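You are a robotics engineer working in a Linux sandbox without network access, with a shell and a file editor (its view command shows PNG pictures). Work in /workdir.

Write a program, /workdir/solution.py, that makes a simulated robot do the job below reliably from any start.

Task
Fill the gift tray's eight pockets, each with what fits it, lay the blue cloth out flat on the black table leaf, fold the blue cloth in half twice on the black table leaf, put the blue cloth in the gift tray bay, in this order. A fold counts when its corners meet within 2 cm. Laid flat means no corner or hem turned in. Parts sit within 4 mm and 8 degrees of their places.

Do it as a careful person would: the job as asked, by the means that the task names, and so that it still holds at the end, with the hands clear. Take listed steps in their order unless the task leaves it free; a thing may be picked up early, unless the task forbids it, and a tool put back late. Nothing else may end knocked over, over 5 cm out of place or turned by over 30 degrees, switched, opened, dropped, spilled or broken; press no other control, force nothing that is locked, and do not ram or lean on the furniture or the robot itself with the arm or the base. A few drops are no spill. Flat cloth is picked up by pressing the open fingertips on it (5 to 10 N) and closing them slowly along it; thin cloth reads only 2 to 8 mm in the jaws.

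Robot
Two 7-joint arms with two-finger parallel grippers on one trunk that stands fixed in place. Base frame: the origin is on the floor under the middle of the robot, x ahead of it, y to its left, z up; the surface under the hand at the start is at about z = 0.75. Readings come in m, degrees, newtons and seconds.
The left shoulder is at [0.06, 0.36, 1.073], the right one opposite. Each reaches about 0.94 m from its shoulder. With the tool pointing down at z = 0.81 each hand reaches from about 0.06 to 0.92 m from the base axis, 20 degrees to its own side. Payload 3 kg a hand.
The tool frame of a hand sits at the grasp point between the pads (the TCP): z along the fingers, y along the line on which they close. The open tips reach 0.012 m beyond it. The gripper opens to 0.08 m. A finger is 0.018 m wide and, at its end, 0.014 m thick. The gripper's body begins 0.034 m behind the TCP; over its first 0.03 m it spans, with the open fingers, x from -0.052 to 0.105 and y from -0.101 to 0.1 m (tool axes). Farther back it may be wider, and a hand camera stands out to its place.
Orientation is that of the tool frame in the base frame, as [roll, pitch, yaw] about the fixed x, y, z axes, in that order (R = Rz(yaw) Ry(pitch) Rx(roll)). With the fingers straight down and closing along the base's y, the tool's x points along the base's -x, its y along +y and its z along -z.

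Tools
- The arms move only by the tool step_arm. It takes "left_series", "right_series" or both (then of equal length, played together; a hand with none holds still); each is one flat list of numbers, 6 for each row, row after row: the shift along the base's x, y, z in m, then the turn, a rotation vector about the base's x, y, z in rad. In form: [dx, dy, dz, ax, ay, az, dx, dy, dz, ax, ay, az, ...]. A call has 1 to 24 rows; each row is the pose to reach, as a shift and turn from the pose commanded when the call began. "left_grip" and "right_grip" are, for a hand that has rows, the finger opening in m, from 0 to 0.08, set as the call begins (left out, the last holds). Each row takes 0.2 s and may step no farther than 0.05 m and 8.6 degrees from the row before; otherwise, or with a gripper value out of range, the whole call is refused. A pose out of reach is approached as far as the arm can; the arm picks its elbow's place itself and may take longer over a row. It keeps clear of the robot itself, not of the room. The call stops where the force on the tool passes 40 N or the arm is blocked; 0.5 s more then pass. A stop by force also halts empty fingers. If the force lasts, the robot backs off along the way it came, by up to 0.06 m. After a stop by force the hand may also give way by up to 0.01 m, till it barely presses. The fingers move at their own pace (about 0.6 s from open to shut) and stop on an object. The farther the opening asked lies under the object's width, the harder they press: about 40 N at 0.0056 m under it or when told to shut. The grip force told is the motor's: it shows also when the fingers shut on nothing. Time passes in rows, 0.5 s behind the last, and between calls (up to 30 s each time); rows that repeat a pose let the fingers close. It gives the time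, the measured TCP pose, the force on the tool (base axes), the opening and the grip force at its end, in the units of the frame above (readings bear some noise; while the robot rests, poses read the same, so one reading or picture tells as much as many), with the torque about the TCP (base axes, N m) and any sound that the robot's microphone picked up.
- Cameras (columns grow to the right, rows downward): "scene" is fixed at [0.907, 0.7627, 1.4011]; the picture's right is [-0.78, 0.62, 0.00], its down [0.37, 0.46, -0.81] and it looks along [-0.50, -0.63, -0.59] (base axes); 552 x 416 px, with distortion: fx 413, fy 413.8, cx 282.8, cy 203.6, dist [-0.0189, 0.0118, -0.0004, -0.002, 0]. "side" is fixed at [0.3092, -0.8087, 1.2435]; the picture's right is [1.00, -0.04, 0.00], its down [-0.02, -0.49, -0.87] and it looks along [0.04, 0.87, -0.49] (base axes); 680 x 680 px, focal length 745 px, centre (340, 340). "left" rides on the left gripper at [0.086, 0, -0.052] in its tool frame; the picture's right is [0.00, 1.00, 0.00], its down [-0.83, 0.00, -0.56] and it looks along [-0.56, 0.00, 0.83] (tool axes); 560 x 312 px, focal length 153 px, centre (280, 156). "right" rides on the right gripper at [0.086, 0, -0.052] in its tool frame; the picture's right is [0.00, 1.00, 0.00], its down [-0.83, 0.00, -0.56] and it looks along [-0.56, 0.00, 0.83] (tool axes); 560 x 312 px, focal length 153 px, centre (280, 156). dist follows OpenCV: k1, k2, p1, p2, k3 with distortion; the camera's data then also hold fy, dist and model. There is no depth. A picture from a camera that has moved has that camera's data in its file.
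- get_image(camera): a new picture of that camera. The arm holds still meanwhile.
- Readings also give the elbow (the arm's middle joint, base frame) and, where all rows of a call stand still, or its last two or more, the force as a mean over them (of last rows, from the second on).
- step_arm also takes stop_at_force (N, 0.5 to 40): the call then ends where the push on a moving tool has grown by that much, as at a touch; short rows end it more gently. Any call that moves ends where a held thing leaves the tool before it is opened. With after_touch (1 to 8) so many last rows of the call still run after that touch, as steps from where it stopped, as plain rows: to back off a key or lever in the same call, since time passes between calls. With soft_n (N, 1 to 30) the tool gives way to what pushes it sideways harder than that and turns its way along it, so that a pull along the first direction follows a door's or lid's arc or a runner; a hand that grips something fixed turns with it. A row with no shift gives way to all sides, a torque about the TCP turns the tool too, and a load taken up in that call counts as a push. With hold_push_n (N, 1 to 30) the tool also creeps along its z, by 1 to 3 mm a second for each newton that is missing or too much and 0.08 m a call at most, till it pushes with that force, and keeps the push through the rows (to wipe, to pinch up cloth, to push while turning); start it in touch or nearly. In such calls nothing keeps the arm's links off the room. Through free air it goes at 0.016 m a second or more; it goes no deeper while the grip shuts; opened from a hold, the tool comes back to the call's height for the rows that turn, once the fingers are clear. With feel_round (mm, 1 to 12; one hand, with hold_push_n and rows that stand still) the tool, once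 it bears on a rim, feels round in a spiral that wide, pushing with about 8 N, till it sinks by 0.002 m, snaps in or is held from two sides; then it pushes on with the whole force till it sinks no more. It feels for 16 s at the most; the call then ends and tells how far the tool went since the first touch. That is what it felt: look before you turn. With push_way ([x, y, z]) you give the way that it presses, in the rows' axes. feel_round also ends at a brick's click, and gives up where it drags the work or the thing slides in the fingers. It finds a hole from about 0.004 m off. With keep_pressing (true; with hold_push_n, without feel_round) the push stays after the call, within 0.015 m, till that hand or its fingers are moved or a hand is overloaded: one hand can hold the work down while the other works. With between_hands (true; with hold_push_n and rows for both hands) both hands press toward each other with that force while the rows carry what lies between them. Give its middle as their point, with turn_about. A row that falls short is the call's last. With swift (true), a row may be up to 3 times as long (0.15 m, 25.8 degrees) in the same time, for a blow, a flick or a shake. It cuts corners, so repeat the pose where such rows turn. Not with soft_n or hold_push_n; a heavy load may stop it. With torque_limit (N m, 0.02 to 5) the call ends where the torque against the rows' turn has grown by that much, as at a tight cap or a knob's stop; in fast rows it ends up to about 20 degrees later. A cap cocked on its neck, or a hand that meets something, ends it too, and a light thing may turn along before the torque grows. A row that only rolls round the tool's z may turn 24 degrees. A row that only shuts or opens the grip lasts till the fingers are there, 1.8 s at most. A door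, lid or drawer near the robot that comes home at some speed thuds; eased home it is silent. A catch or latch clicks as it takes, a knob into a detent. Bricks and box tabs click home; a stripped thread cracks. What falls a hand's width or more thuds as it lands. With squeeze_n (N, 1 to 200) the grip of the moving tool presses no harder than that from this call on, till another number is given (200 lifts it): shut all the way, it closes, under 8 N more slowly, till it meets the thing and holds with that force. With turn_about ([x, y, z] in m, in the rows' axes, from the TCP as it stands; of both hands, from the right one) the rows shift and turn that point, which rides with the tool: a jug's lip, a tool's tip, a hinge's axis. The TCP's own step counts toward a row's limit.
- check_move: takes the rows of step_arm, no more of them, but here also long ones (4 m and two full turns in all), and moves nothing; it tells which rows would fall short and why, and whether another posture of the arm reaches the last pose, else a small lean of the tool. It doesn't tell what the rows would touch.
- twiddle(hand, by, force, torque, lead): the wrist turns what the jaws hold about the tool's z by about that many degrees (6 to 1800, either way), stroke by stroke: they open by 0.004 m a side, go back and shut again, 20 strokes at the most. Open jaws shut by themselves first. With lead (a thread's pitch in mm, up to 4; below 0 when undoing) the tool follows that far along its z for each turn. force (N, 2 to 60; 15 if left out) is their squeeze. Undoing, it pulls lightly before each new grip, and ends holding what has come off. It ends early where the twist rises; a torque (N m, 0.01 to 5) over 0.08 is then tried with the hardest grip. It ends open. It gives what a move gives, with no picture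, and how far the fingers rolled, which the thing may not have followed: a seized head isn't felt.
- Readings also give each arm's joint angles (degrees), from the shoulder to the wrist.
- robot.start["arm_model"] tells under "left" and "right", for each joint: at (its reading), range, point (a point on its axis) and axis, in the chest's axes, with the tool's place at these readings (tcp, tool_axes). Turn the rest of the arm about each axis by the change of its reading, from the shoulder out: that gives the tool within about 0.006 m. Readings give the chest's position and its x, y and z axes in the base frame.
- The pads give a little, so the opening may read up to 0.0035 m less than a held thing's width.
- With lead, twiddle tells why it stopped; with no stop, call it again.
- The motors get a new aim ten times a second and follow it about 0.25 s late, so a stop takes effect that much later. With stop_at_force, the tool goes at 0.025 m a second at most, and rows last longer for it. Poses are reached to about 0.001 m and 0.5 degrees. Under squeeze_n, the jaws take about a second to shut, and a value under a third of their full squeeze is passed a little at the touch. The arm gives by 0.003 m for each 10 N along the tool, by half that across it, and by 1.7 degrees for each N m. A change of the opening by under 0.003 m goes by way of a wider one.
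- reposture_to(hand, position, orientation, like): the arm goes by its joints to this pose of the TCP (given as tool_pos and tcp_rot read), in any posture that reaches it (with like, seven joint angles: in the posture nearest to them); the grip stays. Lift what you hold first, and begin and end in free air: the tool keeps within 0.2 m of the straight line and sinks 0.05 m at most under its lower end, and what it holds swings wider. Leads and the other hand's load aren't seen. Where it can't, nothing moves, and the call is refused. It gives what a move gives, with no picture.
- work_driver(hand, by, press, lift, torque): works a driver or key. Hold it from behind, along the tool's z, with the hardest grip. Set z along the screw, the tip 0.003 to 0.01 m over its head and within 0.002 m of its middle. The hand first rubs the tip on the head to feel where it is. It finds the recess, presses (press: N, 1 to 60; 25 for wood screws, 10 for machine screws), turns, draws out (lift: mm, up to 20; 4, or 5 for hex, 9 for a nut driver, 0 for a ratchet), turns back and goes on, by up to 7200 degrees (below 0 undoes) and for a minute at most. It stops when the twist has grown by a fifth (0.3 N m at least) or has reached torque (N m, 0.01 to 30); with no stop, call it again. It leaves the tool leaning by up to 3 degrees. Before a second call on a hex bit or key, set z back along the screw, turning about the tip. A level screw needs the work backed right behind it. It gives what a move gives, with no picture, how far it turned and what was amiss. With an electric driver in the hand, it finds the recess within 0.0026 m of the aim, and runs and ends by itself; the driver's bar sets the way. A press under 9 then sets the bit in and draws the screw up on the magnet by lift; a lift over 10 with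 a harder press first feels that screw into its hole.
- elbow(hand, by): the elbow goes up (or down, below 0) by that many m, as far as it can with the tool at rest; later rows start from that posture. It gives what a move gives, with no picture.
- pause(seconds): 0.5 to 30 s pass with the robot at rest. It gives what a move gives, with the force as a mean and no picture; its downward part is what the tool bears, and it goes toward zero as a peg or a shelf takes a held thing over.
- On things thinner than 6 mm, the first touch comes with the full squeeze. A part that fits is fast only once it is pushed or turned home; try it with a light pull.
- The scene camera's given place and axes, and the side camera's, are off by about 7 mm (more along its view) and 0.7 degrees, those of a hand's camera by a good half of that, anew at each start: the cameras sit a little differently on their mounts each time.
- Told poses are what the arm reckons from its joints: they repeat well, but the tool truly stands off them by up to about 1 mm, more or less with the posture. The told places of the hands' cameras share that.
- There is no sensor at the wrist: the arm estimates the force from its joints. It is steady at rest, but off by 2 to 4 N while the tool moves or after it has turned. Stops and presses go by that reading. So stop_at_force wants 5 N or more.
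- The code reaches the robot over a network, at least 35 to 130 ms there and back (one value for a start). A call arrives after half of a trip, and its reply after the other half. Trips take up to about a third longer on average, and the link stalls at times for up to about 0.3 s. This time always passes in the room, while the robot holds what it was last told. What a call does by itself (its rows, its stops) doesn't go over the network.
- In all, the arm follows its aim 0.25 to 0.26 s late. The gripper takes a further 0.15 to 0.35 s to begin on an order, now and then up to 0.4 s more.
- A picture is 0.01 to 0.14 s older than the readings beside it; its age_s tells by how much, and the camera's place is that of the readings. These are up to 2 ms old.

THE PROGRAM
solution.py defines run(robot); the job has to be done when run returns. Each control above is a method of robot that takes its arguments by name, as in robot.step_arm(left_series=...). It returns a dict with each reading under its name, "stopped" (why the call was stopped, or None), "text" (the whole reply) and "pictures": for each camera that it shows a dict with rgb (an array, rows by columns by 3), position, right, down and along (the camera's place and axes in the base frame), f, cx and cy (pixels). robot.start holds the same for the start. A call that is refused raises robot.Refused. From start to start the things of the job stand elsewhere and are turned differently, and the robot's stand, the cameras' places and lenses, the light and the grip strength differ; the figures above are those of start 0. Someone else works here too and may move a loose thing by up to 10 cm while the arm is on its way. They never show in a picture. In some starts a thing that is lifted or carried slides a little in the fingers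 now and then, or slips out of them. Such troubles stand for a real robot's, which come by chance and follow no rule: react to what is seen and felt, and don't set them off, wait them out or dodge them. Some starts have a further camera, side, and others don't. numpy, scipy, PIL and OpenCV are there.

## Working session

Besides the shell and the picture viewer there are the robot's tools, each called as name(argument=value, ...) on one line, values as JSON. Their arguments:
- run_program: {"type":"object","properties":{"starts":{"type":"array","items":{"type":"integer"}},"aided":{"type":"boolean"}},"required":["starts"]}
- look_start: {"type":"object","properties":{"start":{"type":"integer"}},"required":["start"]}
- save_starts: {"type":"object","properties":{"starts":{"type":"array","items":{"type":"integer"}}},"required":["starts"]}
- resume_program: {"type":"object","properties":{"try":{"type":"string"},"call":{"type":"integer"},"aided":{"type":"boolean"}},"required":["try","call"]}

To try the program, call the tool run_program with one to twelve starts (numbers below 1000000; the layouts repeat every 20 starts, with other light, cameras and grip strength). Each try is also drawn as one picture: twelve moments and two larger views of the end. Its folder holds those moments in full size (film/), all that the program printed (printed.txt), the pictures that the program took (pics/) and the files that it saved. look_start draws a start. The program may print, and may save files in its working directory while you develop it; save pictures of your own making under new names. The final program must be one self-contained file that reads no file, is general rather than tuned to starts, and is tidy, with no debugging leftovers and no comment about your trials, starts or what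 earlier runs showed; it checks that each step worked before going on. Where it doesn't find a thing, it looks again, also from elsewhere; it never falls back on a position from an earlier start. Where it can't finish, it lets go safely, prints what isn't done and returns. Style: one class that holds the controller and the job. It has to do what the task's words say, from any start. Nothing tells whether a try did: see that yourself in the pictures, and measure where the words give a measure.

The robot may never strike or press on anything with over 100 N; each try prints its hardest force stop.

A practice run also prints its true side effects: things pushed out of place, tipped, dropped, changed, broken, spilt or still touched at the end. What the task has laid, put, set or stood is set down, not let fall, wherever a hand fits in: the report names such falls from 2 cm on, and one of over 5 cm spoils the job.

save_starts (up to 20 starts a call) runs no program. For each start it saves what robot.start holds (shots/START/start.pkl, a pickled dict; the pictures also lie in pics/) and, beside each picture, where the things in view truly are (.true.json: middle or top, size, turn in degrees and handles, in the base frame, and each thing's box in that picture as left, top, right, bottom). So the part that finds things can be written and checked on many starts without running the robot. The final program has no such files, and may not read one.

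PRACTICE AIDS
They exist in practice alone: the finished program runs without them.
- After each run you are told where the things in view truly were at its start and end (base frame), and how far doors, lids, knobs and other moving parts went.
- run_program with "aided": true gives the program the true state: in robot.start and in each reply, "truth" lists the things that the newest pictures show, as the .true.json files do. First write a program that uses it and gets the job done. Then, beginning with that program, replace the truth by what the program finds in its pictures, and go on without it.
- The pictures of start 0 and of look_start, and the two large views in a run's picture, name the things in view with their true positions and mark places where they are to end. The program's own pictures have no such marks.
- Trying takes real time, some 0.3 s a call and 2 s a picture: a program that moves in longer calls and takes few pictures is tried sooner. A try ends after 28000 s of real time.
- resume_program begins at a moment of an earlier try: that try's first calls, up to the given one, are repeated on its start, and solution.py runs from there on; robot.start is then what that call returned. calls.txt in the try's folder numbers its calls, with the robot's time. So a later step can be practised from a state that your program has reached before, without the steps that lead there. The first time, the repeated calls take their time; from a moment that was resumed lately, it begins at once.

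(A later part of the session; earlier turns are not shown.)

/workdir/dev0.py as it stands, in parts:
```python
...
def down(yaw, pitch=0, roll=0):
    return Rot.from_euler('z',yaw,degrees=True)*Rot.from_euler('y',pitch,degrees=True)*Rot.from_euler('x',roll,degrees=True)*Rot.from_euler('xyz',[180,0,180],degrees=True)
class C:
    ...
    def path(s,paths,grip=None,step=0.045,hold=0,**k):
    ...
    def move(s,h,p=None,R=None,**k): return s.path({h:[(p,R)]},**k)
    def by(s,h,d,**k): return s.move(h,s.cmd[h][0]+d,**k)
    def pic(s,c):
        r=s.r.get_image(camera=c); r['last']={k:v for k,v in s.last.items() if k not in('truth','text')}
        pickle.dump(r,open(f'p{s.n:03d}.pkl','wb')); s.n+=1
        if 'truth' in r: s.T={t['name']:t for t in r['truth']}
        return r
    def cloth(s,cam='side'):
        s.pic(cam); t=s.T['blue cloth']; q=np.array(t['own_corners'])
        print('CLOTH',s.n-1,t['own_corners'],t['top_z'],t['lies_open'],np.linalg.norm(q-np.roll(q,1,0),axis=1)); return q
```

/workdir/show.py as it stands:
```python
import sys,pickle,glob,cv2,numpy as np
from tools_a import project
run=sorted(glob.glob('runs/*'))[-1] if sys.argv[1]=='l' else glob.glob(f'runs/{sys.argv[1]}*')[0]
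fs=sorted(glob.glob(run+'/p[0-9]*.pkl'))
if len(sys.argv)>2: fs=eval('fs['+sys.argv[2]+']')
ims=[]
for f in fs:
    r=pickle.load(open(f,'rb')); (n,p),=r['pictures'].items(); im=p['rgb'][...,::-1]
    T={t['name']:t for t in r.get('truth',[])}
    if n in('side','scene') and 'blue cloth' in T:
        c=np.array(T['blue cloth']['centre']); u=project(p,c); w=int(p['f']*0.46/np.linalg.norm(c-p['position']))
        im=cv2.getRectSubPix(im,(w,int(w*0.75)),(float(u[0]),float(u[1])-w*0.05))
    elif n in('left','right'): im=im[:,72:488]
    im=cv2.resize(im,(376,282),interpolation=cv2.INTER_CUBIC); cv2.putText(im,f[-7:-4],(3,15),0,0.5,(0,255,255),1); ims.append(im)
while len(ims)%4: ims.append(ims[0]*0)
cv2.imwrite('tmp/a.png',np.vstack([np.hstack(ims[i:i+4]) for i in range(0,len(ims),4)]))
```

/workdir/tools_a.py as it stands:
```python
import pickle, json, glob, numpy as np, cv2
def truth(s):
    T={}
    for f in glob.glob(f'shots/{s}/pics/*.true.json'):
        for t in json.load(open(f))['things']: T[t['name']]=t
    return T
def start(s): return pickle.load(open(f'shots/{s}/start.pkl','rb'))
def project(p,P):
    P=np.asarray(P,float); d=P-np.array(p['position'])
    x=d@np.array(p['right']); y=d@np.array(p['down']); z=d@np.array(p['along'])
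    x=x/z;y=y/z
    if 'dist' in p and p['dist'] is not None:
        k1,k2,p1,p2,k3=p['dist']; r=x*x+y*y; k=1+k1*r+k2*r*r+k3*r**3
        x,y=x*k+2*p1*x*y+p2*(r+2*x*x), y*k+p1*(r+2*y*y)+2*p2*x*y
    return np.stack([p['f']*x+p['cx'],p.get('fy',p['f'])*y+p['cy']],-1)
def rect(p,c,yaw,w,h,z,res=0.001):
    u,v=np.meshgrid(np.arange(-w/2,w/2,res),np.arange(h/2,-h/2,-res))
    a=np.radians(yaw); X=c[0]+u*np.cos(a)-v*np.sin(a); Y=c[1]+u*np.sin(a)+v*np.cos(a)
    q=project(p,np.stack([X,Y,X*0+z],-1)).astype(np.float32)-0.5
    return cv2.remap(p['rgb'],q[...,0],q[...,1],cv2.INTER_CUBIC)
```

run_program(starts=[12], aided=true)

```text
start 12: the program ran to its end; ended at 27 s after 24 calls; force stops 0; side effects: none; picture: runs/003_start12/film.png
truly, at the start (base frame, m): gift tray middle [0.501, -0.36, 0.758], turned 4.0 degrees; cleaner bottle middle [0.574, 0.398, 0.763], turned -68.0 degrees; mini driver middle [0.422, 0.249, 0.758], turned 171.0 degrees; lens brush middle [0.559, 0.121, 0.759], turned 51.0 degrees; gel pot middle [0.525, 0.209, 0.761], turned -134.0 degrees; pad pot middle [0.589, 0.215, 0.76], turned 103.0 degrees; screw vial middle [0.674, 0.18, 0.763], turned -15.0 degrees; hook box middle [0.663, 0.254, 0.759], turned 111.0 degrees; wax cube middle [0.402, 0.418, 0.761], turned 31.0 degrees; blue cloth middle [0.502, -0.055, 0.764], its own corners [[0.474, 0.041, 0.751], [0.483, -0.073, 0.752], [0.484, -0.156, 0.751], [0.592, 0.008, 0.751]], 34% lying open; black table leaf top [0.518, 0.0, 0.75], turned -90.0 degrees; gift tray bay top [0.497, -0.301, 0.753], turned 4.0 degrees; left temple arm middle [0.75, -0.159, 0.779], turned to -0.0 degrees (shut 85.0, open 0.0); corner tab middle [0.754, 0.212, 0.805], turned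 to 0.0 degrees (shut 0.0, open 90.0); lid ear middle [0.762, 0.256, 0.804], turned to 0.0 degrees (shut 0.0, open 90.0); box near end wall middle [0.746, 0.166, 0.806], turned to 3.0 degrees (shut 0.0, open 90.0)
truly, at the end (base frame, m): gift tray middle [0.501, -0.36, 0.758], turned 4.0 degrees; cleaner bottle middle [0.574, 0.398, 0.763], turned -68.0 degrees; mini driver middle [0.422, 0.249, 0.758], turned 171.0 degrees; lens brush middle [0.559, 0.121, 0.759], turned 51.0 degrees; gel pot middle [0.525, 0.209, 0.761], turned -134.0 degrees; pad pot middle [0.589, 0.215, 0.76], turned 103.0 degrees; screw vial middle [0.674, 0.18, 0.763], turned -15.0 degrees; hook box middle [0.663, 0.254, 0.759], turned 111.0 degrees; wax cube middle [0.402, 0.418, 0.761], turned 31.0 degrees; blue cloth middle [0.486, -0.047, 0.759], its own corners [[0.497, 0.025, 0.751], [0.49, 0.003, 0.765], [0.478, -0.186, 0.754], [0.518, 0.03, 0.761]], 35% lying open; black table leaf top [0.518, 0.0, 0.75], turned -90.0 degrees; gift tray bay top [0.497, -0.301, 0.753], turned 4.0 degrees; left temple arm middle [0.75, -0.159, 0.779], turned to -0.0 degrees (shut 85.0, open 0.0); corner tab middle [0.741, 0.116, 0.804], turned to 0.0 degrees (shut 0.0, open 90.0); corner tab middle [0.741, 0.119, 0.807], turned to 5.0 degrees (shut 0.0, open 90.0); box near end wall middle [0.746, 0.166, 0.806], turned to 3.0 degrees (shut 0.0, open 90.0)
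truly, parts that move: left temple arm turns from 85 (shut) to 0 (open) degrees: -0 at the start, -0 to -0 on the way, -0 at the end; corner tab turns from 0 (shut) to 90 (open) degrees: 0 at the start, 0 to 0 on the way, 0 at the end; lid ear turns from 0 (shut) to 90 (open) degrees: 0 at the start, 0 to 0 on the way, 0 at the end; box near end wall turns from 0 (shut) to 90 (open) degrees: 3 at the start, 3 to 3 on the way, 3 at the end; corner tab turns from 0 (shut) to 90 (open) degrees: 0 at the start, 0 to 0 on the way, 0 at the end; corner tab turns from 0 (shut) to 90 (open) degrees: 5 at the start, 0 to 5 on the way, 5 at the end
] [ 0.4889 -0.1314  0.8298] F [-2.0, 3.0, 0.9] gap 0.0248 0.0 None 
r 5.9 (0.8) [ 0.4893 -0.1316  0.77  ] [ 0.4896 -0.1314  0.7705] F [-0.9, 3.3, -0.1] gap 0.0248 0.1 None 
r 7.7 (2.9) [ 0.4893 -0.1316  0.77  ] [ 0.4899 -0.1312  0.7632] F [-2.8, 2.0, 8.7] gap 0.0246 0.0 None 
clock: 7.7
left_tool_pos: [0.5452, 0.2591, 1.0406]
left_tcp_rot: [-180.0, 0.0, 180.0]
left_force: [-1.1, -0.4, 0.9]
left_mean force: [-0.31, 0.42, 0.7]
left_ft_torque: [-0.05, -0.14, -0.14]
left_finger_gap: 0.0799
left_finger_force: 0.1
left_joint angles: [5.8, -6.9, 5.9, 131.3, 0.9, 55.6, 11.1]
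left_elbow: [0.1031, 0.3472, 1.397]
right_tool_pos: [0.4899, -0.1312, 0.7632]
right_tcp_rot: [-179.7, 0.0, -102.2]
right_force: [-2.8, 2.0, 8.7]
right_mean force: [-1.62, 2.42, 4.43]
right_ft_torque: [-0.21, -0.28, -0.26]
right_finger_gap: 0.0246
right_finger_force: 0.0
right_joint angles: [12.7, 27.7, 12.1, 137.0, -20.7, 16.6, -34.5]
right_elbow: [0.269, -0.295, 1.3151]
right joints allow a turn about the tool's z of: [210.0, -200.0]
chest position: [-0.0001, -0.0, 1.0728]
chest axes: [[1.0, 0.0, 0.0002], [0.0, 1.0, 0.0], [-0.0002, 0.0, 1.0]]
r 10.5 (4.4) [ 0.4899 -0.1312  0.7632] [ 0.4898 -0.1312  0.7633] F [-0.3, 2.3, 6.8] gap 0.0015 42.1 None 
r 11.9 (2.9) [ 0.4893 -0.1316  0.82  ] [ 0.4889 -0.1319  0.8167] F [-2.6, 2.7, 0.6] gap 0.0015 41.9 None 
CLOTH 5 [[0.475, 0.042, 0.751], [0.483, -0.073, 0.752], [0.482, -0.157, 0.795], [0.592, 0.007, 0.751]] 0.823 0.32 [0.1221 0.1153 0.0944 0.2023]
r 14.9 (7.9) [0.5 0.  1.1] [ 0.4992 -0.      1.0999] F [-1.3, 3.2, -0.2] gap 0.0015 42.1 None 
CLOTH 6 [[0.493, 0.006, 0.793], [0.511, 0.085, 0.926], [0.49, -0.025, 1.078], [0.529, 0.064, 0.872]] 1.106 0.13 [0.1044 0.1557 0.1888 0.2278]
r 16.4 (2.4) [0.5  0.06 1.05] [0.5001 0.0601 1.0502] F [-1.6, 2.6, 0.0] gap 0.0015 42.0 None 
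r 20.8 (10.6) [ 0.5  -0.17  0.77] [ 0.5001 -0.1699  0.7704] F [0.3, 2.9, 1.2] gap 0.0015 42.3 None 
CLOTH 8 [[0.497, 0.025, 0.751], [0.489, 0.003, 0.768], [0.484, -0.192, 0.758], [0.516, 0.031, 0.759]] 0.785 0.33 [0.0215 0.0289 0.1953 0.2253]
r 22.8 (2.9) [ 0.5  -0.17  0.77] [ 0.5001 -0.17    0.7704] F [0.4, 2.9, 0.8] gap 0.0295 0.0 None 
r 24.2 (1.8) [ 0.5  -0.17  0.87] [ 0.4993 -0.1704  0.8697] F [-0.2, 3.0, 0.1] gap 0.0295 0.1 None 
CLOTH 10 [[0.497, 0.025, 0.751], [0.49, 0.003, 0.765], [0.478, -0.186, 0.754], [0.518, 0.03, 0.761]] 0.786 0.35 [0.0238 0.027  0.1897 0.2198]
r 27.2 (1.6) [ 0.6082 -0.045   0.9   ] [ 0.6078 -0.0447  0.8997] F [-1.2, -0.5, -1.0] gap 0.0799 0.1 None
```

```bash
cd /workdir; python3 show.py l; head -8 $(ls -d runs/* | tail -1)/printed.txt
```

```text
CLOTH 0 [[0.474, 0.041, 0.751], [0.483, -0.073, 0.752], [0.484, -0.156, 0.751], [0.592, 0.008, 0.751]] 0.802 0.34 [0.1225 0.1144 0.083  0.1964]
r 1.8 (1.2) [ 0.6082 -0.045   0.9   ] [ 0.6078 -0.0446  0.9005] F [-0.2, 1.6, 0.4] gap 0.0799 0.0 None 
r 4.7 (1.6) [ 0.4893 -0.1316  0.83  ] [ 0.4889 -0.1314  0.8298] F [-2.0, 3.0, 0.9] gap 0.0248 0.0 None 
r 5.9 (0.8) [ 0.4893 -0.1316  0.77  ] [ 0.4896 -0.1314  0.7705] F [-0.9, 3.3, -0.1] gap 0.0248 0.1 None 
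r 7.7 (2.9) [ 0.4893 -0.1316  0.77  ] [ 0.4899 -0.1312  0.7632] F [-2.8, 2.0, 8.7] gap 0.0246 0.0 None 
clock: 7.7
left_tool_pos: [0.5452, 0.2591, 1.0406]
left_tcp_rot: [-180.0, 0.0, 180.0]
```

View /workdir/tmp/a.png

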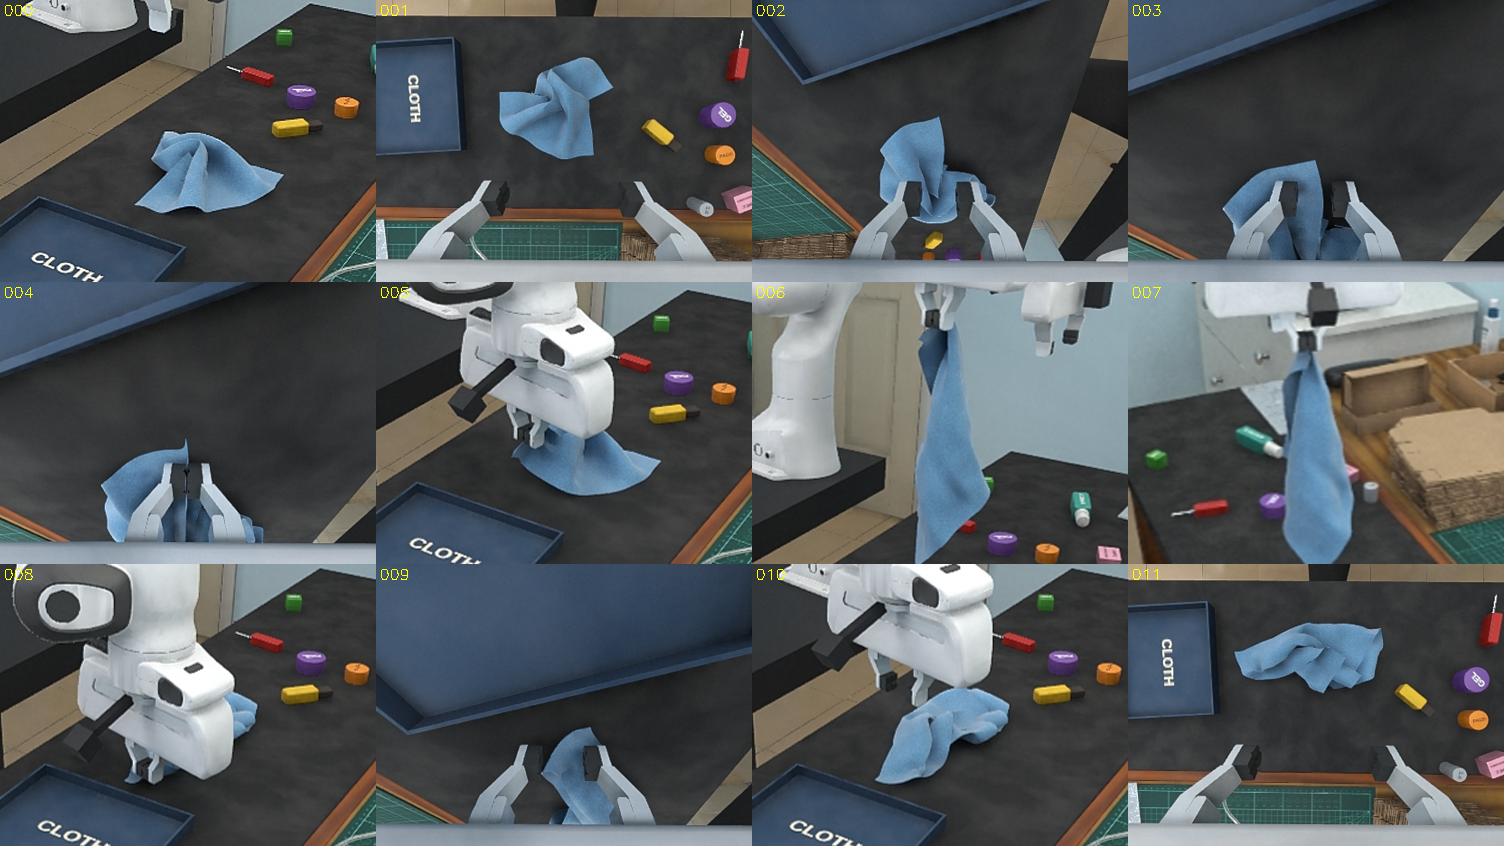

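```bash
cd /workdir; cat >> dev0.py <<'E'
def wrap(a,c=0,p=360): return (a-c+p/2)%p-p/2+c
def unit(v): return v/np.linalg.norm(v)
def ang(v): return np.degrees(np.arctan2(v[1],v[0]))
def pinch(c,G,op=0.025,f=7,z0=0.83):
    c.path({h:[([g[0],g[1],z0],R),([g[0],g[1],0.772],R)] for h,(g,R) in G.items()},grip=op)
    still={h:[(None,None)] for h in G}
    c.path(still,hold=4,hold_push_n=f)
    c.path(still,hold=4,hold_push_n=f,grip=0)
E
cat > solution.py <<'E'
import sys; sys.path.insert(0,'/workdir')
from dev0 import *
def run(robot):
    c=C(robot)
    q=c.cloth(); m=np.array(c.T['blue cloth']['centre'])
    gr=q[2]+[0.018,0.016,0]; gl=q[3]+[-0.016,-0.018,0]
    c.path({'right':[([gr[0],gr[1],0.9],down(45))],'left':[([gl[0],gl[1]+0.1,0.9],down(-100))]})
    pinch(c,{'right':(gr,down(45)),'left':(gl,down(-130))}); c.pic('left'); c.pic('right')
    w=0.095
    c.path({'right':[(c.cmd['right'][0]+[0,0,0.1],None),([0.5,-w,1.03],down(90))],'left':[(c.cmd['left'][0]+[0,0,0.1],None),([0.5,w,1.03],down(-90))]},step=0.03); c.cloth(); c.pic('scene')
    def both(L,**k): c.path({h:[([x,y0+s*w,z],None) for x,z in L] for h,s in(('right',-1),('left',1))},**k)
    y0=-0.05
    both([(0.66,1.01)],step=0.02); c.cloth()
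    both([(0.62,0.96),(0.43,0.78)],step=0.02); c.cloth()
    both([(0.41,0.767)],step=0.01); c.cloth()
    both([(0.41,0.767)],grip=0.025,hold=2);c.pic('right')
    both([(0.41,0.85)]); c.cloth()
    c.move('left',[0.5,0.3,0.95],down(0))
    c.move('right',[0.6,y0,0.9],down(0,34),grip=0.08); c.pic('right')
E
```

```text
(no output)
```

run_program(starts=[12], aided=true)

```text
start 12: the program ran to its end; ended at 31 s after 23 calls; force stops 0; side effects: none; picture: runs/004_start12/film.png
truly, at the start (base frame, m): gift tray middle [0.501, -0.36, 0.758], turned 4.0 degrees; cleaner bottle middle [0.574, 0.398, 0.763], turned -68.0 degrees; mini driver middle [0.422, 0.249, 0.758], turned 171.0 degrees; lens brush middle [0.559, 0.121, 0.759], turned 51.0 degrees; gel pot middle [0.525, 0.209, 0.761], turned -134.0 degrees; pad pot middle [0.589, 0.215, 0.76], turned 103.0 degrees; screw vial middle [0.674, 0.18, 0.763], turned -15.0 degrees; hook box middle [0.663, 0.254, 0.759], turned 111.0 degrees; wax cube middle [0.402, 0.418, 0.761], turned 31.0 degrees; blue cloth middle [0.502, -0.055, 0.764], its own corners [[0.474, 0.041, 0.751], [0.483, -0.073, 0.752], [0.484, -0.156, 0.751], [0.592, 0.008, 0.751]], 34% lying open; black table leaf top [0.518, 0.0, 0.75], turned -90.0 degrees; gift tray bay top [0.497, -0.301, 0.753], turned 4.0 degrees; left temple arm middle [0.75, -0.159, 0.779], turned to -0.0 degrees (shut 85.0, open 0.0); corner tab middle [0.754, 0.212, 0.805], turned to 0.0 degrees (shut 0.0, open 90.0); lid ear middle [0.762, 0.256, 0.804], turned to 0.0 degrees (shut 0.0, open 90.0); box near end wall middle [0.746, 0.166, 0.806], turned to 3.0 degrees (shut 0.0, open 90.0)
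truly, at the end (base frame, m): gift tray middle [0.501, -0.36, 0.758], turned 4.0 degrees; cleaner bottle middle [0.574, 0.398, 0.763], turned -68.0 degrees; mini driver middle [0.422, 0.249, 0.758], turned 171.0 degrees; lens brush middle [0.559, 0.121, 0.759], turned 51.0 degrees; gel pot middle [0.525, 0.209, 0.761], turned -134.0 degrees; pad pot middle [0.589, 0.215, 0.76], turned 103.0 degrees; screw vial middle [0.674, 0.18, 0.763], turned -15.0 degrees; hook box middle [0.663, 0.254, 0.759], turned 111.0 degrees; wax cube middle [0.402, 0.418, 0.761], turned 31.0 degrees; blue cloth middle [0.52, -0.102, 0.762], its own corners [[0.497, -0.074, 0.751], [0.597, -0.102, 0.795], [0.401, -0.165, 0.768], [0.605, -0.075, 0.765]], 25% lying open; black table leaf top [0.518, 0.0, 0.75], turned -90.0 degrees; gift tray bay top [0.497, -0.301, 0.753], turned 4.0 degrees; left temple arm middle [0.75, -0.159, 0.779], turned to -0.0 degrees (shut 85.0, open 0.0); corner tab middle [0.741, 0.116, 0.804], turned to 0.0 degrees (shut 0.0, open 90.0); corner tab middle [0.741, 0.119, 0.807], turned to 5.0 degrees (shut 0.0, open 90.0); box near end wall middle [0.746, 0.166, 0.806], turned to 3.0 degrees (shut 0.0, open 90.0)
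truly, parts that move: left temple arm turns from 85 (shut) to 0 (open) degrees: -0 at the start, -0 to -0 on the way, -0 at the end; corner tab turns from 0 (shut) to 90 (open) degrees: 0 at the start, 0 to 0 on the way, 0 at the end; lid ear turns from 0 (shut) to 90 (open) degrees: 0 at the start, 0 to 0 on the way, 0 at the end; box near end wall turns from 0 (shut) to 90 (open) degrees: 3 at the start, 3 to 3 on the way, 3 at the end; corner tab turns from 0 (shut) to 90 (open) degrees: 5 at the start, 0 to 5 on the way, 5 at the end; corner tab turns from 0 (shut) to 90 (open) degrees: 0 at the start, 0 to 0 on the way, 0 at the end; box near end wall turns from 0 (shut) to 90 (open) degrees: 3 at the start, 3 to 3 on the way, 3 at the end; box near end wall turns from 0 (shut) to 90 (open) degrees: 90 at the start, 90 to 90 on the way, 90 at the end
0.502 -0.14   0.772] [ 0.5024 -0.1398  0.7636] F [-1.9, 1.8, 8.0] gap 0.0253 0.4 None 
l 6.8 (2.7) [ 0.576 -0.01   0.772] [ 0.5767 -0.0107  0.7636] F [-2.5, 2.1, 8.6] gap 0.0249 0.7 None 
r 9.7 (4.8) [ 0.5024 -0.1398  0.7636] [ 0.5028 -0.1395  0.7636] F [-1.8, 1.2, 9.2] gap 0.0017 42.4 None 
l 9.7 (4.8) [ 0.5767 -0.0107  0.7636] [ 0.5767 -0.0109  0.7636] F [-1.6, 2.1, 7.8] gap 0.0 32.1 None 
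r 13.0 (6.3) [ 0.5   -0.095  1.03 ] [ 0.4991 -0.0957  1.0259] F [-1.2, 3.0, 0.0] gap 0.0017 42.1 None 
l 13.0 (6.3) [0.5   0.095 1.03 ] [0.4995 0.0961 1.0254] F [-1.8, 2.5, -0.6] gap 0.0 33.1 None 
CLOTH 3 [[0.465, 0.031, 0.751], [0.544, -0.132, 0.818], [0.499, -0.119, 1.021], [0.561, -0.046, 0.816]] 1.021 0.14 [0.1392 0.1931 0.2083 0.2263]
r 15.8 (3.9) [ 0.66  -0.145  1.01 ] [ 0.6601 -0.1453  1.0103] F [-1.0, 2.3, -1.3] gap 0.0017 42.2 None 
l 15.8 (3.9) [0.66  0.045 1.01 ] [0.6597 0.045  1.0105] F [-0.6, 1.5, -1.8] gap 0.0 32.3 None 
CLOTH 5 [[0.524, -0.06, 0.751], [0.708, -0.154, 0.797], [0.66, -0.169, 1.005], [0.734, -0.123, 0.801]] 1.005 0.16 [0.2249 0.2117 0.214  0.2218]
r 20.2 (8.9) [ 0.43  -0.145  0.78 ] [ 0.4299 -0.1453  0.7804] F [-1.2, 3.2, 0.0] gap 0.0017 42.2 None 
l 20.2 (8.9) [0.43  0.045 0.78 ] [0.4298 0.0452 0.7807] F [-1.2, 0.4, -0.2] gap 0.0 31.6 None 
CLOTH 6 [[0.512, -0.066, 0.751], [0.612, -0.107, 0.797], [0.429, -0.168, 0.775], [0.622, -0.069, 0.764]] 0.797 0.24 [0.1108 0.1175 0.1941 0.2172]
r 21.6 (2.4) [ 0.41  -0.145  0.767] [ 0.4106 -0.1447  0.7678] F [-0.5, 2.9, 0.5] gap 0.0017 42.4 None 
l 21.6 (2.4) [0.41  0.045 0.767] [0.4097 0.0454 0.768 ] F [-0.8, 1.9, -0.4] gap 0.0 32.1 None 
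CLOTH 7 [[0.497, -0.073, 0.751], [0.595, -0.1, 0.795], [0.41, -0.169, 0.762], [0.603, -0.073, 0.764]] 0.795 0.25 [0.1068 0.1108 0.2002 0.2156]
r 23.4 (2.4) [ 0.41  -0.145  0.767] [ 0.4096 -0.1442  0.7677] F [-0.7, 2.9, -0.1] gap 0.0246 0.1 None 
l 23.4 (2.4) [0.41  0.045 0.767] [0.4099 0.0454 0.7681] F [0.2, 4.0, 0.1] gap 0.0251 0.1 None 
r 24.5 (1.4) [ 0.41  -0.145  0.85 ] [ 0.4103 -0.1452  0.8504] F [-1.6, 3.3, 0.1] gap 0.0246 0.1 None 
l 24.5 (1.4) [0.41  0.045 0.85 ] [0.4095 0.045  0.8509] F [0.3, 1.9, -1.8] gap 0.0251 0.1 None 
CLOTH 9 [[0.497, -0.074, 0.751], [0.597, -0.102, 0.795], [0.401, -0.165, 0.768], [0.605, -0.075, 0.765]] 0.795 0.25 [0.1089 0.1128 0.2076 0.223 ]
l 27.7 (1.7) [0.5  0.3  0.95] [0.4996 0.3002 0.9512] F [2.2, -0.5, 0.7] gap 0.0251 0.1 None 
r 30.9 (1.8) [ 0.6  -0.05  0.9 ] [ 0.6003 -0.0503  0.9008] F [0.1, 0.7, -1.3] gap 0.0799 0.0 None
```

```bash
cd /workdir; python3 show.py l; head -16 $(ls -d runs/* | tail -1)/printed.txt
```

```text
CLOTH 0 [[0.474, 0.041, 0.751], [0.483, -0.073, 0.752], [0.484, -0.156, 0.751], [0.592, 0.008, 0.751]] 0.802 0.34 [0.1225 0.1144 0.083  0.1964]
r 3.4 (1.5) [ 0.502 -0.14   0.9  ] [ 0.5019 -0.1402  0.9   ] F [-1.9, 1.2, 0.5] gap 0.0799 0.1 None 
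l 3.4 (1.5) [0.576 0.09  0.9  ] [0.5757 0.0897 0.9   ] F [-1.4, 1.1, -0.1] gap 0.0799 0.0 None 
r 5.2 (1.2) [ 0.502 -0.14   0.772] [ 0.502  -0.14    0.7723] F [-1.0, 0.9, 0.6] gap 0.0253 0.0 None 
l 5.2 (1.2) [ 0.576 -0.01   0.772] [ 0.5758 -0.0104  0.7719] F [-1.1, -0.1, 1.0] gap 0.0248 0.0 None 
r 6.8 (2.7) [ 0.502 -0.14   0.772] [ 0.5024 -0.1398  0.7636] F [-1.9, 1.8, 8.0] gap 0.0253 0.4 None 
l 6.8 (2.7) [ 0.576 -0.01   0.772] [ 0.5767 -0.0107  0.7636] F [-2.5, 2.1, 8.6] gap 0.0249 0.7 None 
r 9.7 (4.8) [ 0.5024 -0.1398  0.7636] [ 0.5028 -0.1395  0.7636] F [-1.8, 1.2, 9.2] gap 0.0017 42.4 None 
l 9.7 (4.8) [ 0.5767 -0.0107  0.7636] [ 0.5767 -0.0109  0.7636] F [-1.6, 2.1, 7.8] gap 0.0 32.1 None 
r 13.0 (6.3) [ 0.5   -0.095  1.03 ] [ 0.4991 -0.0957  1.0259] F [-1.2, 3.0, 0.0] gap 0.0017 42.1 None 
l 13.0 (6.3) [0.5   0.095 1.03 ] [0.4995 0.0961 1.0254] F [-1.8, 2.5, -0.6] gap 0.0 33.1 None 
CLOTH 3 [[0.465, 0.031, 0.751], [0.544, -0.132, 0.818], [0.499, -0.119, 1.021], [0.561, -0.046, 0.816]] 1.021 0.14 [0.1392 0.1931 0.2083 0.2263]
r 15.8 (3.9) [ 0.66  -0.145  1.01 ] [ 0.6601 -0.1453  1.0103] F [-1.0, 2.3, -1.3] gap 0.0017 42.2 None 
l 15.8 (3.9) [0.66  0.045 1.01 ] [0.6597 0.045  1.0105] F [-0.6, 1.5, -1.8] gap 0.0 32.3 None 
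CLOTH 5 [[0.524, -0.06, 0.751], [0.708, -0.154, 0.797], [0.66, -0.169, 1.005], [0.734, -0.123, 0.801]] 1.005 0.16 [0.2249 0.2117 0.214  0.2218]
r 20.2 (8.9) [ 0.43  -0.145  0.78 ] [ 0.4299 -0.1453  0.7804] F [-1.2, 3.2, 0.0] gap 0.0017 42.2 None 
```

View /workdir/tmp/a.png

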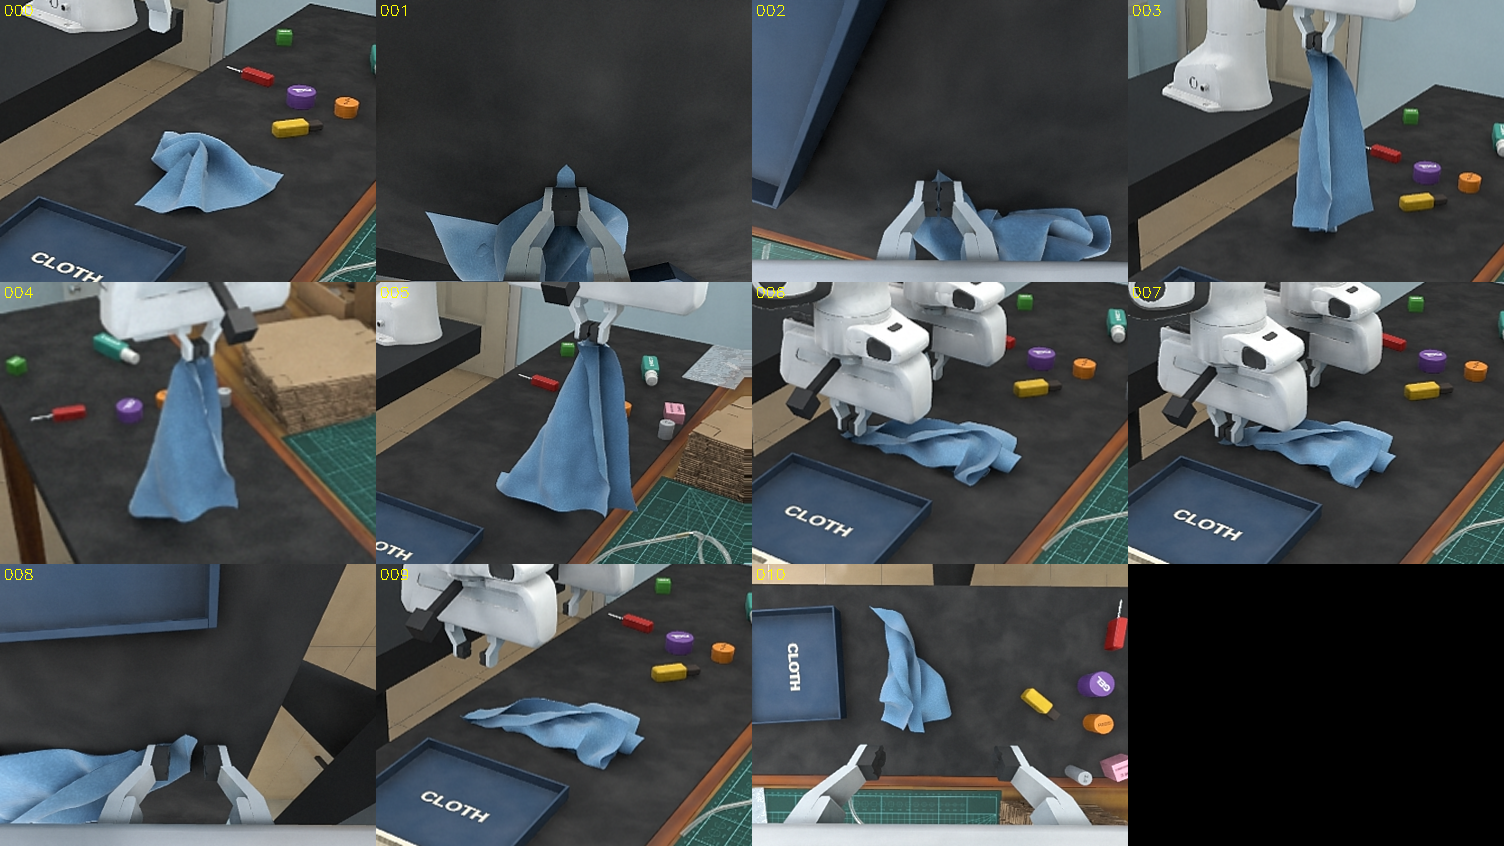

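```bash
cd /workdir; cat >> dev0.py <<'E'
def pinch(c,G,op=0.025,f=7,z0=0.83,sq=None):
    c.path({h:[([g[0],g[1],z0],R),([g[0],g[1],0.772],R)] for h,(g,R) in G.items()},grip=op)
    still={h:[(None,None)] for h in G}
    c.path(still,hold=4,hold_push_n=f)
    if sq: c.path(still,hold=4,hold_push_n=f,grip=0,squeeze_n=sq)
    c.path(still,hold=1,hold_push_n=f,grip=0,squeeze_n=200)
    print('PINCH',op,f,sq,[(c.last[h+'_finger_gap'],c.last[h+'_tool_pos'][2]) for h in G],c.last['clock'])
E
sed -i 's/gl=q\[3\]+\[-0.016,-0.018,0\]/gl=q[3]+[-0.022,-0.025,0]/; s/down(-130))})/down(-130))},op=0.035,sq=6)/; s/c=C(robot)/c=C(robot); c.v=False/; s/w=0.095/w=0.088/' solution.py
```

```text
(no output)
```

run_program(starts=[12], aided=true)

```text
start 12: the program ran to its end; ended at 34 s after 24 calls; force stops 0; side effects: none; picture: runs/005_start12/film.png
truly, at the start (base frame, m): gift tray middle [0.501, -0.36, 0.758], turned 4.0 degrees; cleaner bottle middle [0.574, 0.398, 0.763], turned -68.0 degrees; mini driver middle [0.422, 0.249, 0.758], turned 171.0 degrees; lens brush middle [0.559, 0.121, 0.759], turned 51.0 degrees; gel pot middle [0.525, 0.209, 0.761], turned -134.0 degrees; pad pot middle [0.589, 0.215, 0.76], turned 103.0 degrees; screw vial middle [0.674, 0.18, 0.763], turned -15.0 degrees; hook box middle [0.663, 0.254, 0.759], turned 111.0 degrees; wax cube middle [0.402, 0.418, 0.761], turned 31.0 degrees; blue cloth middle [0.502, -0.055, 0.764], its own corners [[0.474, 0.041, 0.751], [0.483, -0.073, 0.752], [0.484, -0.156, 0.751], [0.592, 0.008, 0.751]], 34% lying open; black table leaf top [0.518, 0.0, 0.75], turned -90.0 degrees; gift tray bay top [0.497, -0.301, 0.753], turned 4.0 degrees; left temple arm middle [0.75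, -0.159, 0.779], turned to -0.0 degrees (shut 85.0, open 0.0); corner tab middle [0.754, 0.212, 0.805], turned to 0.0 degrees (shut 0.0, open 90.0); lid ear middle [0.762, 0.256, 0.804], turned to 0.0 degrees (shut 0.0, open 90.0); box near end wall middle [0.746, 0.166, 0.806], turned to 3.0 degrees (shut 0.0, open 90.0)
truly, at the end (base frame, m): gift tray middle [0.501, -0.36, 0.758], turned 4.0 degrees; cleaner bottle middle [0.574, 0.398, 0.763], turned -68.0 degrees; mini driver middle [0.422, 0.249, 0.758], turned 171.0 degrees; lens brush middle [0.559, 0.121, 0.759], turned 51.0 degrees; gel pot middle [0.525, 0.209, 0.761], turned -134.0 degrees; pad pot middle [0.589, 0.215, 0.76], turned 103.0 degrees; screw vial middle [0.674, 0.18, 0.763], turned -15.0 degrees; hook box middle [0.663, 0.254, 0.759], turned 111.0 degrees; wax cube middle [0.402, 0.418, 0.761], turned 31.0 degrees; blue cloth middle [0.531, -0.096, 0.761], its own corners [[0.523, -0.056, 0.751], [0.61, -0.12, 0.775], [0.392, -0.156, 0.765], [0.615, -0.141, 0.759]], 33% lying open; black table leaf top [0.518, 0.0, 0.75], turned -90.0 degrees; gift tray bay top [0.497, -0.301, 0.753], turned 4.0 degrees; left temple arm middle [0.75, -0.159, 0.779], turned to -0.0 degrees (shut 85.0, open 0.0); corner tab middle [0.741, 0.116, 0.804], turned to 0.0 degrees (shut 0.0, open 90.0); corner tab middle [0.741, 0.119, 0.807], turned to 5.0 degrees (shut 0.0, open 90.0); box near end wall middle [0.746, 0.166, 0.806], turned to 3.0 degrees (shut 0.0, open 90.0)
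truly, parts that move: left temple arm turns from 85 (shut) to 0 (open) degrees: -0 at the start, -0 to -0 on the way, -0 at the end; corner tab turns from 0 (shut) to 90 (open) degrees: 0 at the start, 0 to 0 on the way, 0 at the end; lid ear turns from 0 (shut) to 90 (open) degrees: 0 at the start, 0 to 0 on the way, 0 at the end; box near end wall turns from 0 (shut) to 90 (open) degrees: 3 at the start, 3 to 3 on the way, 3 at the end; corner tab turns from 0 (shut) to 90 (open) degrees: 5 at the start, 0 to 5 on the way, 5 at the end; corner tab turns from 0 (shut) to 90 (open) degrees: 0 at the start, 0 to 0 on the way, 0 at the end; box near end wall turns from 0 (shut) to 90 (open) degrees: 3 at the start, 3 to 3 on the way, 3 at the end; box near end wall turns from 0 (shut) to 90 (open) degrees: 90 at the start, 90 to 90 on the way, 90 at the end
CLOTH 0 [[0.474, 0.041, 0.751], [0.483, -0.073, 0.752], [0.484, -0.156, 0.751], [0.592, 0.008, 0.751]] 0.802 0.34 [0.1225 0.1144 0.083  0.1964]
PINCH 0.035 7 6 [(0.002, 0.7636), (0.0, 0.7636)] 13.2
CLOTH 3 [[0.446, 0.019, 0.751], [0.529, -0.103, 0.814], [0.498, -0.114, 1.017], [0.537, -0.131, 0.828]] 1.022 0.17 [0.1916 0.1604 0.2056 0.1937]
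CLOTH 5 [[0.548, -0.055, 0.751], [0.701, -0.141, 0.798], [0.66, -0.164, 1.001], [0.732, -0.152, 0.812]] 1.005 0.19 [0.2168 0.1817 0.2084 0.2026]
CLOTH 6 [[0.541, -0.056, 0.751], [0.629, -0.121, 0.775], [0.43, -0.164, 0.772], [0.633, -0.144, 0.761]] 0.783 0.32 [0.1277 0.112  0.2036 0.2043]
CLOTH 7 [[0.523, -0.056, 0.751], [0.608, -0.121, 0.777], [0.41, -0.164, 0.758], [0.613, -0.142, 0.761]] 0.783 0.33 [0.1249 0.1101 0.2035 0.2042]
CLOTH 9 [[0.523, -0.056, 0.751], [0.61, -0.12, 0.775], [0.392, -0.156, 0.765], [0.615, -0.141, 0.759]] 0.783 0.33 [0.1255 0.1106 0.2212 0.2236]
```

```bash
cd /workdir; python3 show.py l
```

```text
(no output)
```

View /workdir/tmp/a.png

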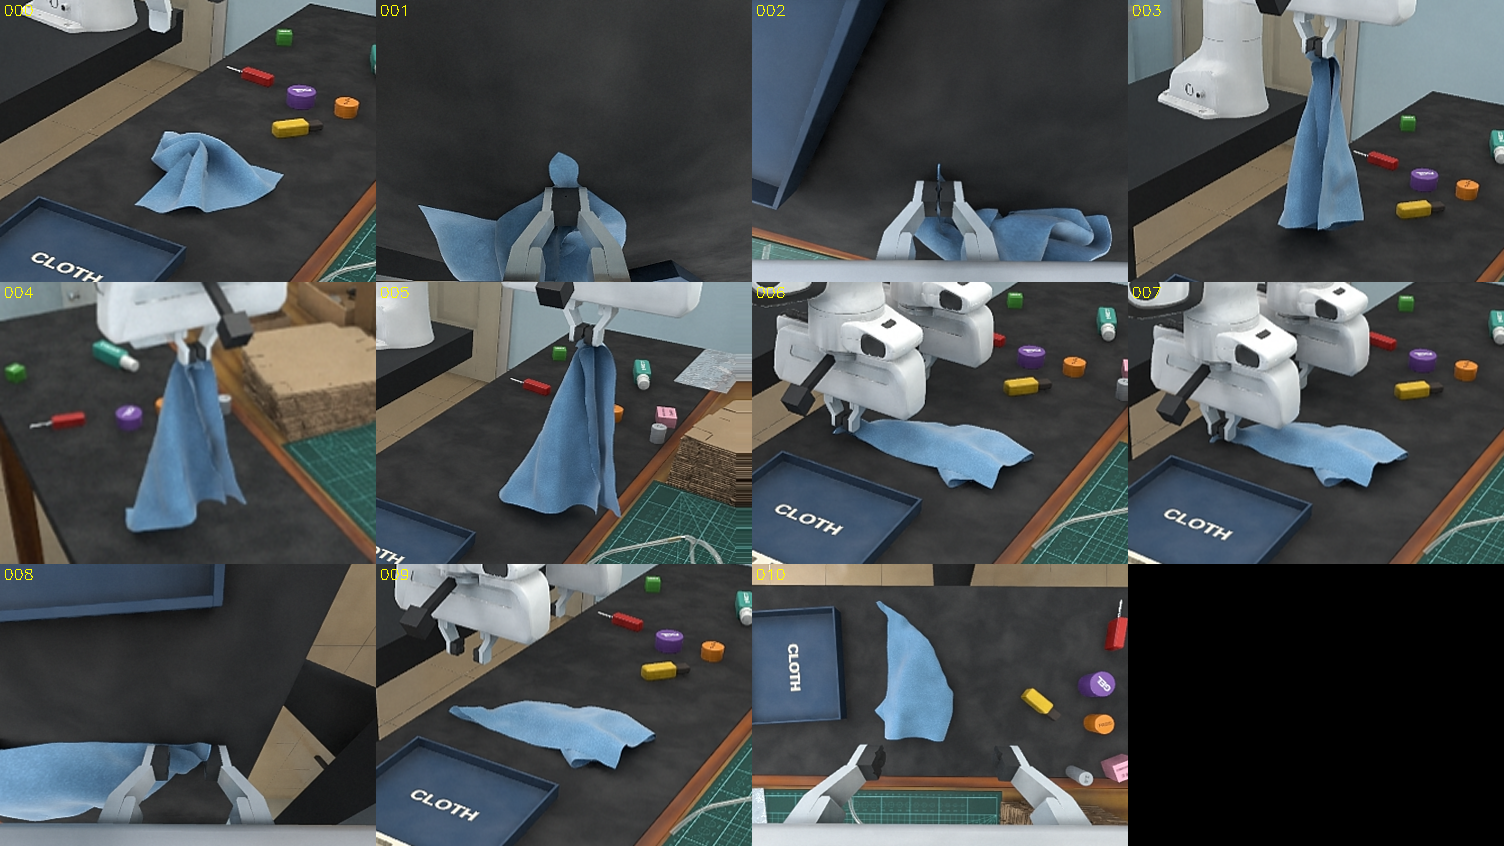

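```bash
cd /workdir; cat > solution.py <<'E'
import sys; sys.path.insert(0,'/workdir')
from dev0 import *
def run(robot):
    c=C(robot)
    q=c.cloth()
    gl=q[3]+[-0.022,-0.025,0]
    c.path({'left':[([gl[0],gl[1],0.9],down(-130)),([gl[0],gl[1],0.772],None)]},grip=0.035)
    c.move('left',hold=4,hold_push_n=7); c.pic('left')
    for g in (0.028,0.021,0.014,0.009,0.005,0.0):
        c.move('left',hold=2,hold_push_n=7,grip=g); c.pic('left')
    c.cloth()
    c.by('left',[0,0,0.02],step=0.01); c.pic('left'); c.cloth()
E
cat > zoom.py <<'E'
import sys,pickle,glob,cv2,numpy as np
run=sorted(glob.glob('runs/*'))[-1] if sys.argv[1]=='l' else glob.glob(f'runs/{sys.argv[1]}*')[0]
fs=sorted(glob.glob(run+'/p[0-9]*.pkl'))
if len(sys.argv)>2: fs=eval('fs['+sys.argv[2]+']')
ims=[]
for f in fs:
    r=pickle.load(open(f,'rb')); (n,p),=r['pictures'].items(); im=p['rgb'][...,::-1]
    if n not in('left','right'): continue
    im=im[150:280,205:355]
    im=cv2.resize(im,None,fx=2,fy=2,interpolation=cv2.INTER_CUBIC); cv2.putText(im,f[-7:-4],(3,15),0,0.5,(0,255,255),1); ims.append(im)
while len(ims)%5: ims.append(ims[0]*0)
cv2.imwrite('tmp/a.png',np.vstack([np.hstack(ims[i:i+5]) for i in range(0,len(ims),5)]))
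E
```

```text
(no output)
```

run_program(starts=[12], aided=true)

```text
start 12: the program ran to its end; ended at 19 s after 20 calls; force stops 0; side effects: none; picture: runs/006_start12/film.png
truly, at the start (base frame, m): gift tray middle [0.501, -0.36, 0.758], turned 4.0 degrees; cleaner bottle middle [0.574, 0.398, 0.763], turned -68.0 degrees; mini driver middle [0.422, 0.249, 0.758], turned 171.0 degrees; lens brush middle [0.559, 0.121, 0.759], turned 51.0 degrees; gel pot middle [0.525, 0.209, 0.761], turned -134.0 degrees; pad pot middle [0.589, 0.215, 0.76], turned 103.0 degrees; screw vial middle [0.674, 0.18, 0.763], turned -15.0 degrees; hook box middle [0.663, 0.254, 0.759], turned 111.0 degrees; wax cube middle [0.402, 0.418, 0.761], turned 31.0 degrees; blue cloth middle [0.502, -0.055, 0.764], its own corners [[0.474, 0.041, 0.751], [0.483, -0.073, 0.752], [0.484, -0.156, 0.751], [0.592, 0.008, 0.751]], 34% lying open; black table leaf top [0.518, 0.0, 0.75], turned -90.0 degrees; gift tray bay top [0.497, -0.301, 0.753], turned 4.0 degrees; left temple arm middle [0.75, -0.159, 0.779], turned to -0.0 degrees (shut 85.0, open 0.0); corner tab middle [0.754, 0.212, 0.805], turned to 0.0 degrees (shut 0.0, open 90.0); lid ear middle [0.762, 0.256, 0.804], turned to 0.0 degrees (shut 0.0, open 90.0); box near end wall middle [0.746, 0.166, 0.806], turned to 3.0 degrees (shut 0.0, open 90.0)
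truly, at the end (base frame, m): gift tray middle [0.501, -0.36, 0.758], turned 4.0 degrees; cleaner bottle middle [0.574, 0.398, 0.763], turned -68.0 degrees; mini driver middle [0.422, 0.249, 0.758], turned 171.0 degrees; lens brush middle [0.559, 0.121, 0.759], turned 51.0 degrees; gel pot middle [0.525, 0.209, 0.761], turned -134.0 degrees; pad pot middle [0.589, 0.215, 0.76], turned 103.0 degrees; screw vial middle [0.674, 0.18, 0.763], turned -15.0 degrees; hook box middle [0.663, 0.254, 0.759], turned 111.0 degrees; wax cube middle [0.402, 0.418, 0.761], turned 31.0 degrees; blue cloth middle [0.505, -0.055, 0.764], its own corners [[0.474, 0.041, 0.751], [0.483, -0.073, 0.752], [0.482, -0.155, 0.751], [0.595, 0.01, 0.751]], 35% lying open; black table leaf top [0.518, 0.0, 0.75], turned -90.0 degrees; gift tray bay top [0.497, -0.301, 0.753], turned 4.0 degrees; corner tab middle [0.741, 0.116, 0.804], turned to 0.0 degrees (shut 0.0, open 90.0); corner tab middle [0.741, 0.119, 0.807], turned to 5.0 degrees (shut 0.0, open 90.0); left temple arm middle [0.75, -0.159, 0.779], turned to -0.0 degrees (shut 85.0, open 0.0); box near end wall middle [0.746, 0.166, 0.806], turned to 3.0 degrees (shut 0.0, open 90.0)
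truly, parts that move: left temple arm turns from 85 (shut) to 0 (open) degrees: -0 at the start, -0 to -0 on the way, -0 at the end; corner tab turns from 0 (shut) to 90 (open) degrees: 0 at the start, 0 to 0 on the way, 0 at the end; lid ear turns from 0 (shut) to 90 (open) degrees: 0 at the start, 0 to 0 on the way, 0 at the end; box near end wall turns from 0 (shut) to 90 (open) degrees: 3 at the start, 3 to 3 on the way, 3 at the end; corner tab turns from 0 (shut) to 90 (open) degrees: 0 at the start, 0 to 0 on the way, 0 at the end; corner tab turns from 0 (shut) to 90 (open) degrees: 5 at the start, 5 to 5 on the way, 5 at the end
CLOTH 0 [[0.474, 0.041, 0.751], [0.483, -0.073, 0.752], [0.484, -0.156, 0.751], [0.592, 0.008, 0.751]] 0.802 0.34 [0.1225 0.1144 0.083  0.1964]
l 4.8 (2.5) [ 0.57  -0.017  0.772] [ 0.5706 -0.0174  0.7721] F [-2.3, 1.2, -2.3] gap 0.035 0.0 None 
l 6.4 (2.5) [ 0.57  -0.017  0.772] [ 0.57   -0.0176  0.7635] F [-2.5, 1.9, 3.6] gap 0.0351 0.1 None 
l 8.5 (2.8) [ 0.57   -0.0176  0.7635] [ 0.5708 -0.0176  0.7635] F [-2.8, 0.5, 7.0] gap 0.0274 0.9 None 
l 10.2 (2.4) [ 0.5708 -0.0176  0.7635] [ 0.5708 -0.0178  0.7635] F [-1.7, 2.3, 6.7] gap 0.0206 0.4 None 
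l 12.3 (3.0) [ 0.5708 -0.0178  0.7635] [ 0.571  -0.0177  0.7635] F [-0.7, 2.4, 4.4] gap 0.0139 0.6 None 
l 13.7 (2.0) [ 0.571  -0.0177  0.7635] [ 0.5707 -0.0176  0.7635] F [-1.2, 4.1, 7.4] gap 0.0078 0.6 None 
l 15.7 (2.9) [ 0.5707 -0.0176  0.7635] [ 0.5712 -0.0179  0.7635] F [-2.0, 0.6, 6.4] gap 0.0043 0.3 None 
l 17.4 (2.5) [ 0.5712 -0.0179  0.7635] [ 0.571  -0.0178  0.7635] F [-2.7, 0.6, 6.2] gap 0.0 32.7 None 
CLOTH 8 [[0.474, 0.041, 0.751], [0.483, -0.073, 0.752], [0.484, -0.157, 0.752], [0.592, 0.012, 0.753]] 0.8 0.33 [0.1215 0.1144 0.084  0.2006]
l 19.0 (1.9) [ 0.571  -0.0178  0.7835] [ 0.5695 -0.017   0.7783] F [-1.6, -0.6, -1.2] gap 0.0 32.1 None 
CLOTH 10 [[0.474, 0.041, 0.751], [0.483, -0.073, 0.752], [0.482, -0.155, 0.751], [0.595, 0.01, 0.751]] 0.8 0.35 [0.1249 0.1144 0.082  0.2   ]
```

```bash
cd /workdir; python3 zoom.py l
```

```text
(no output)
```

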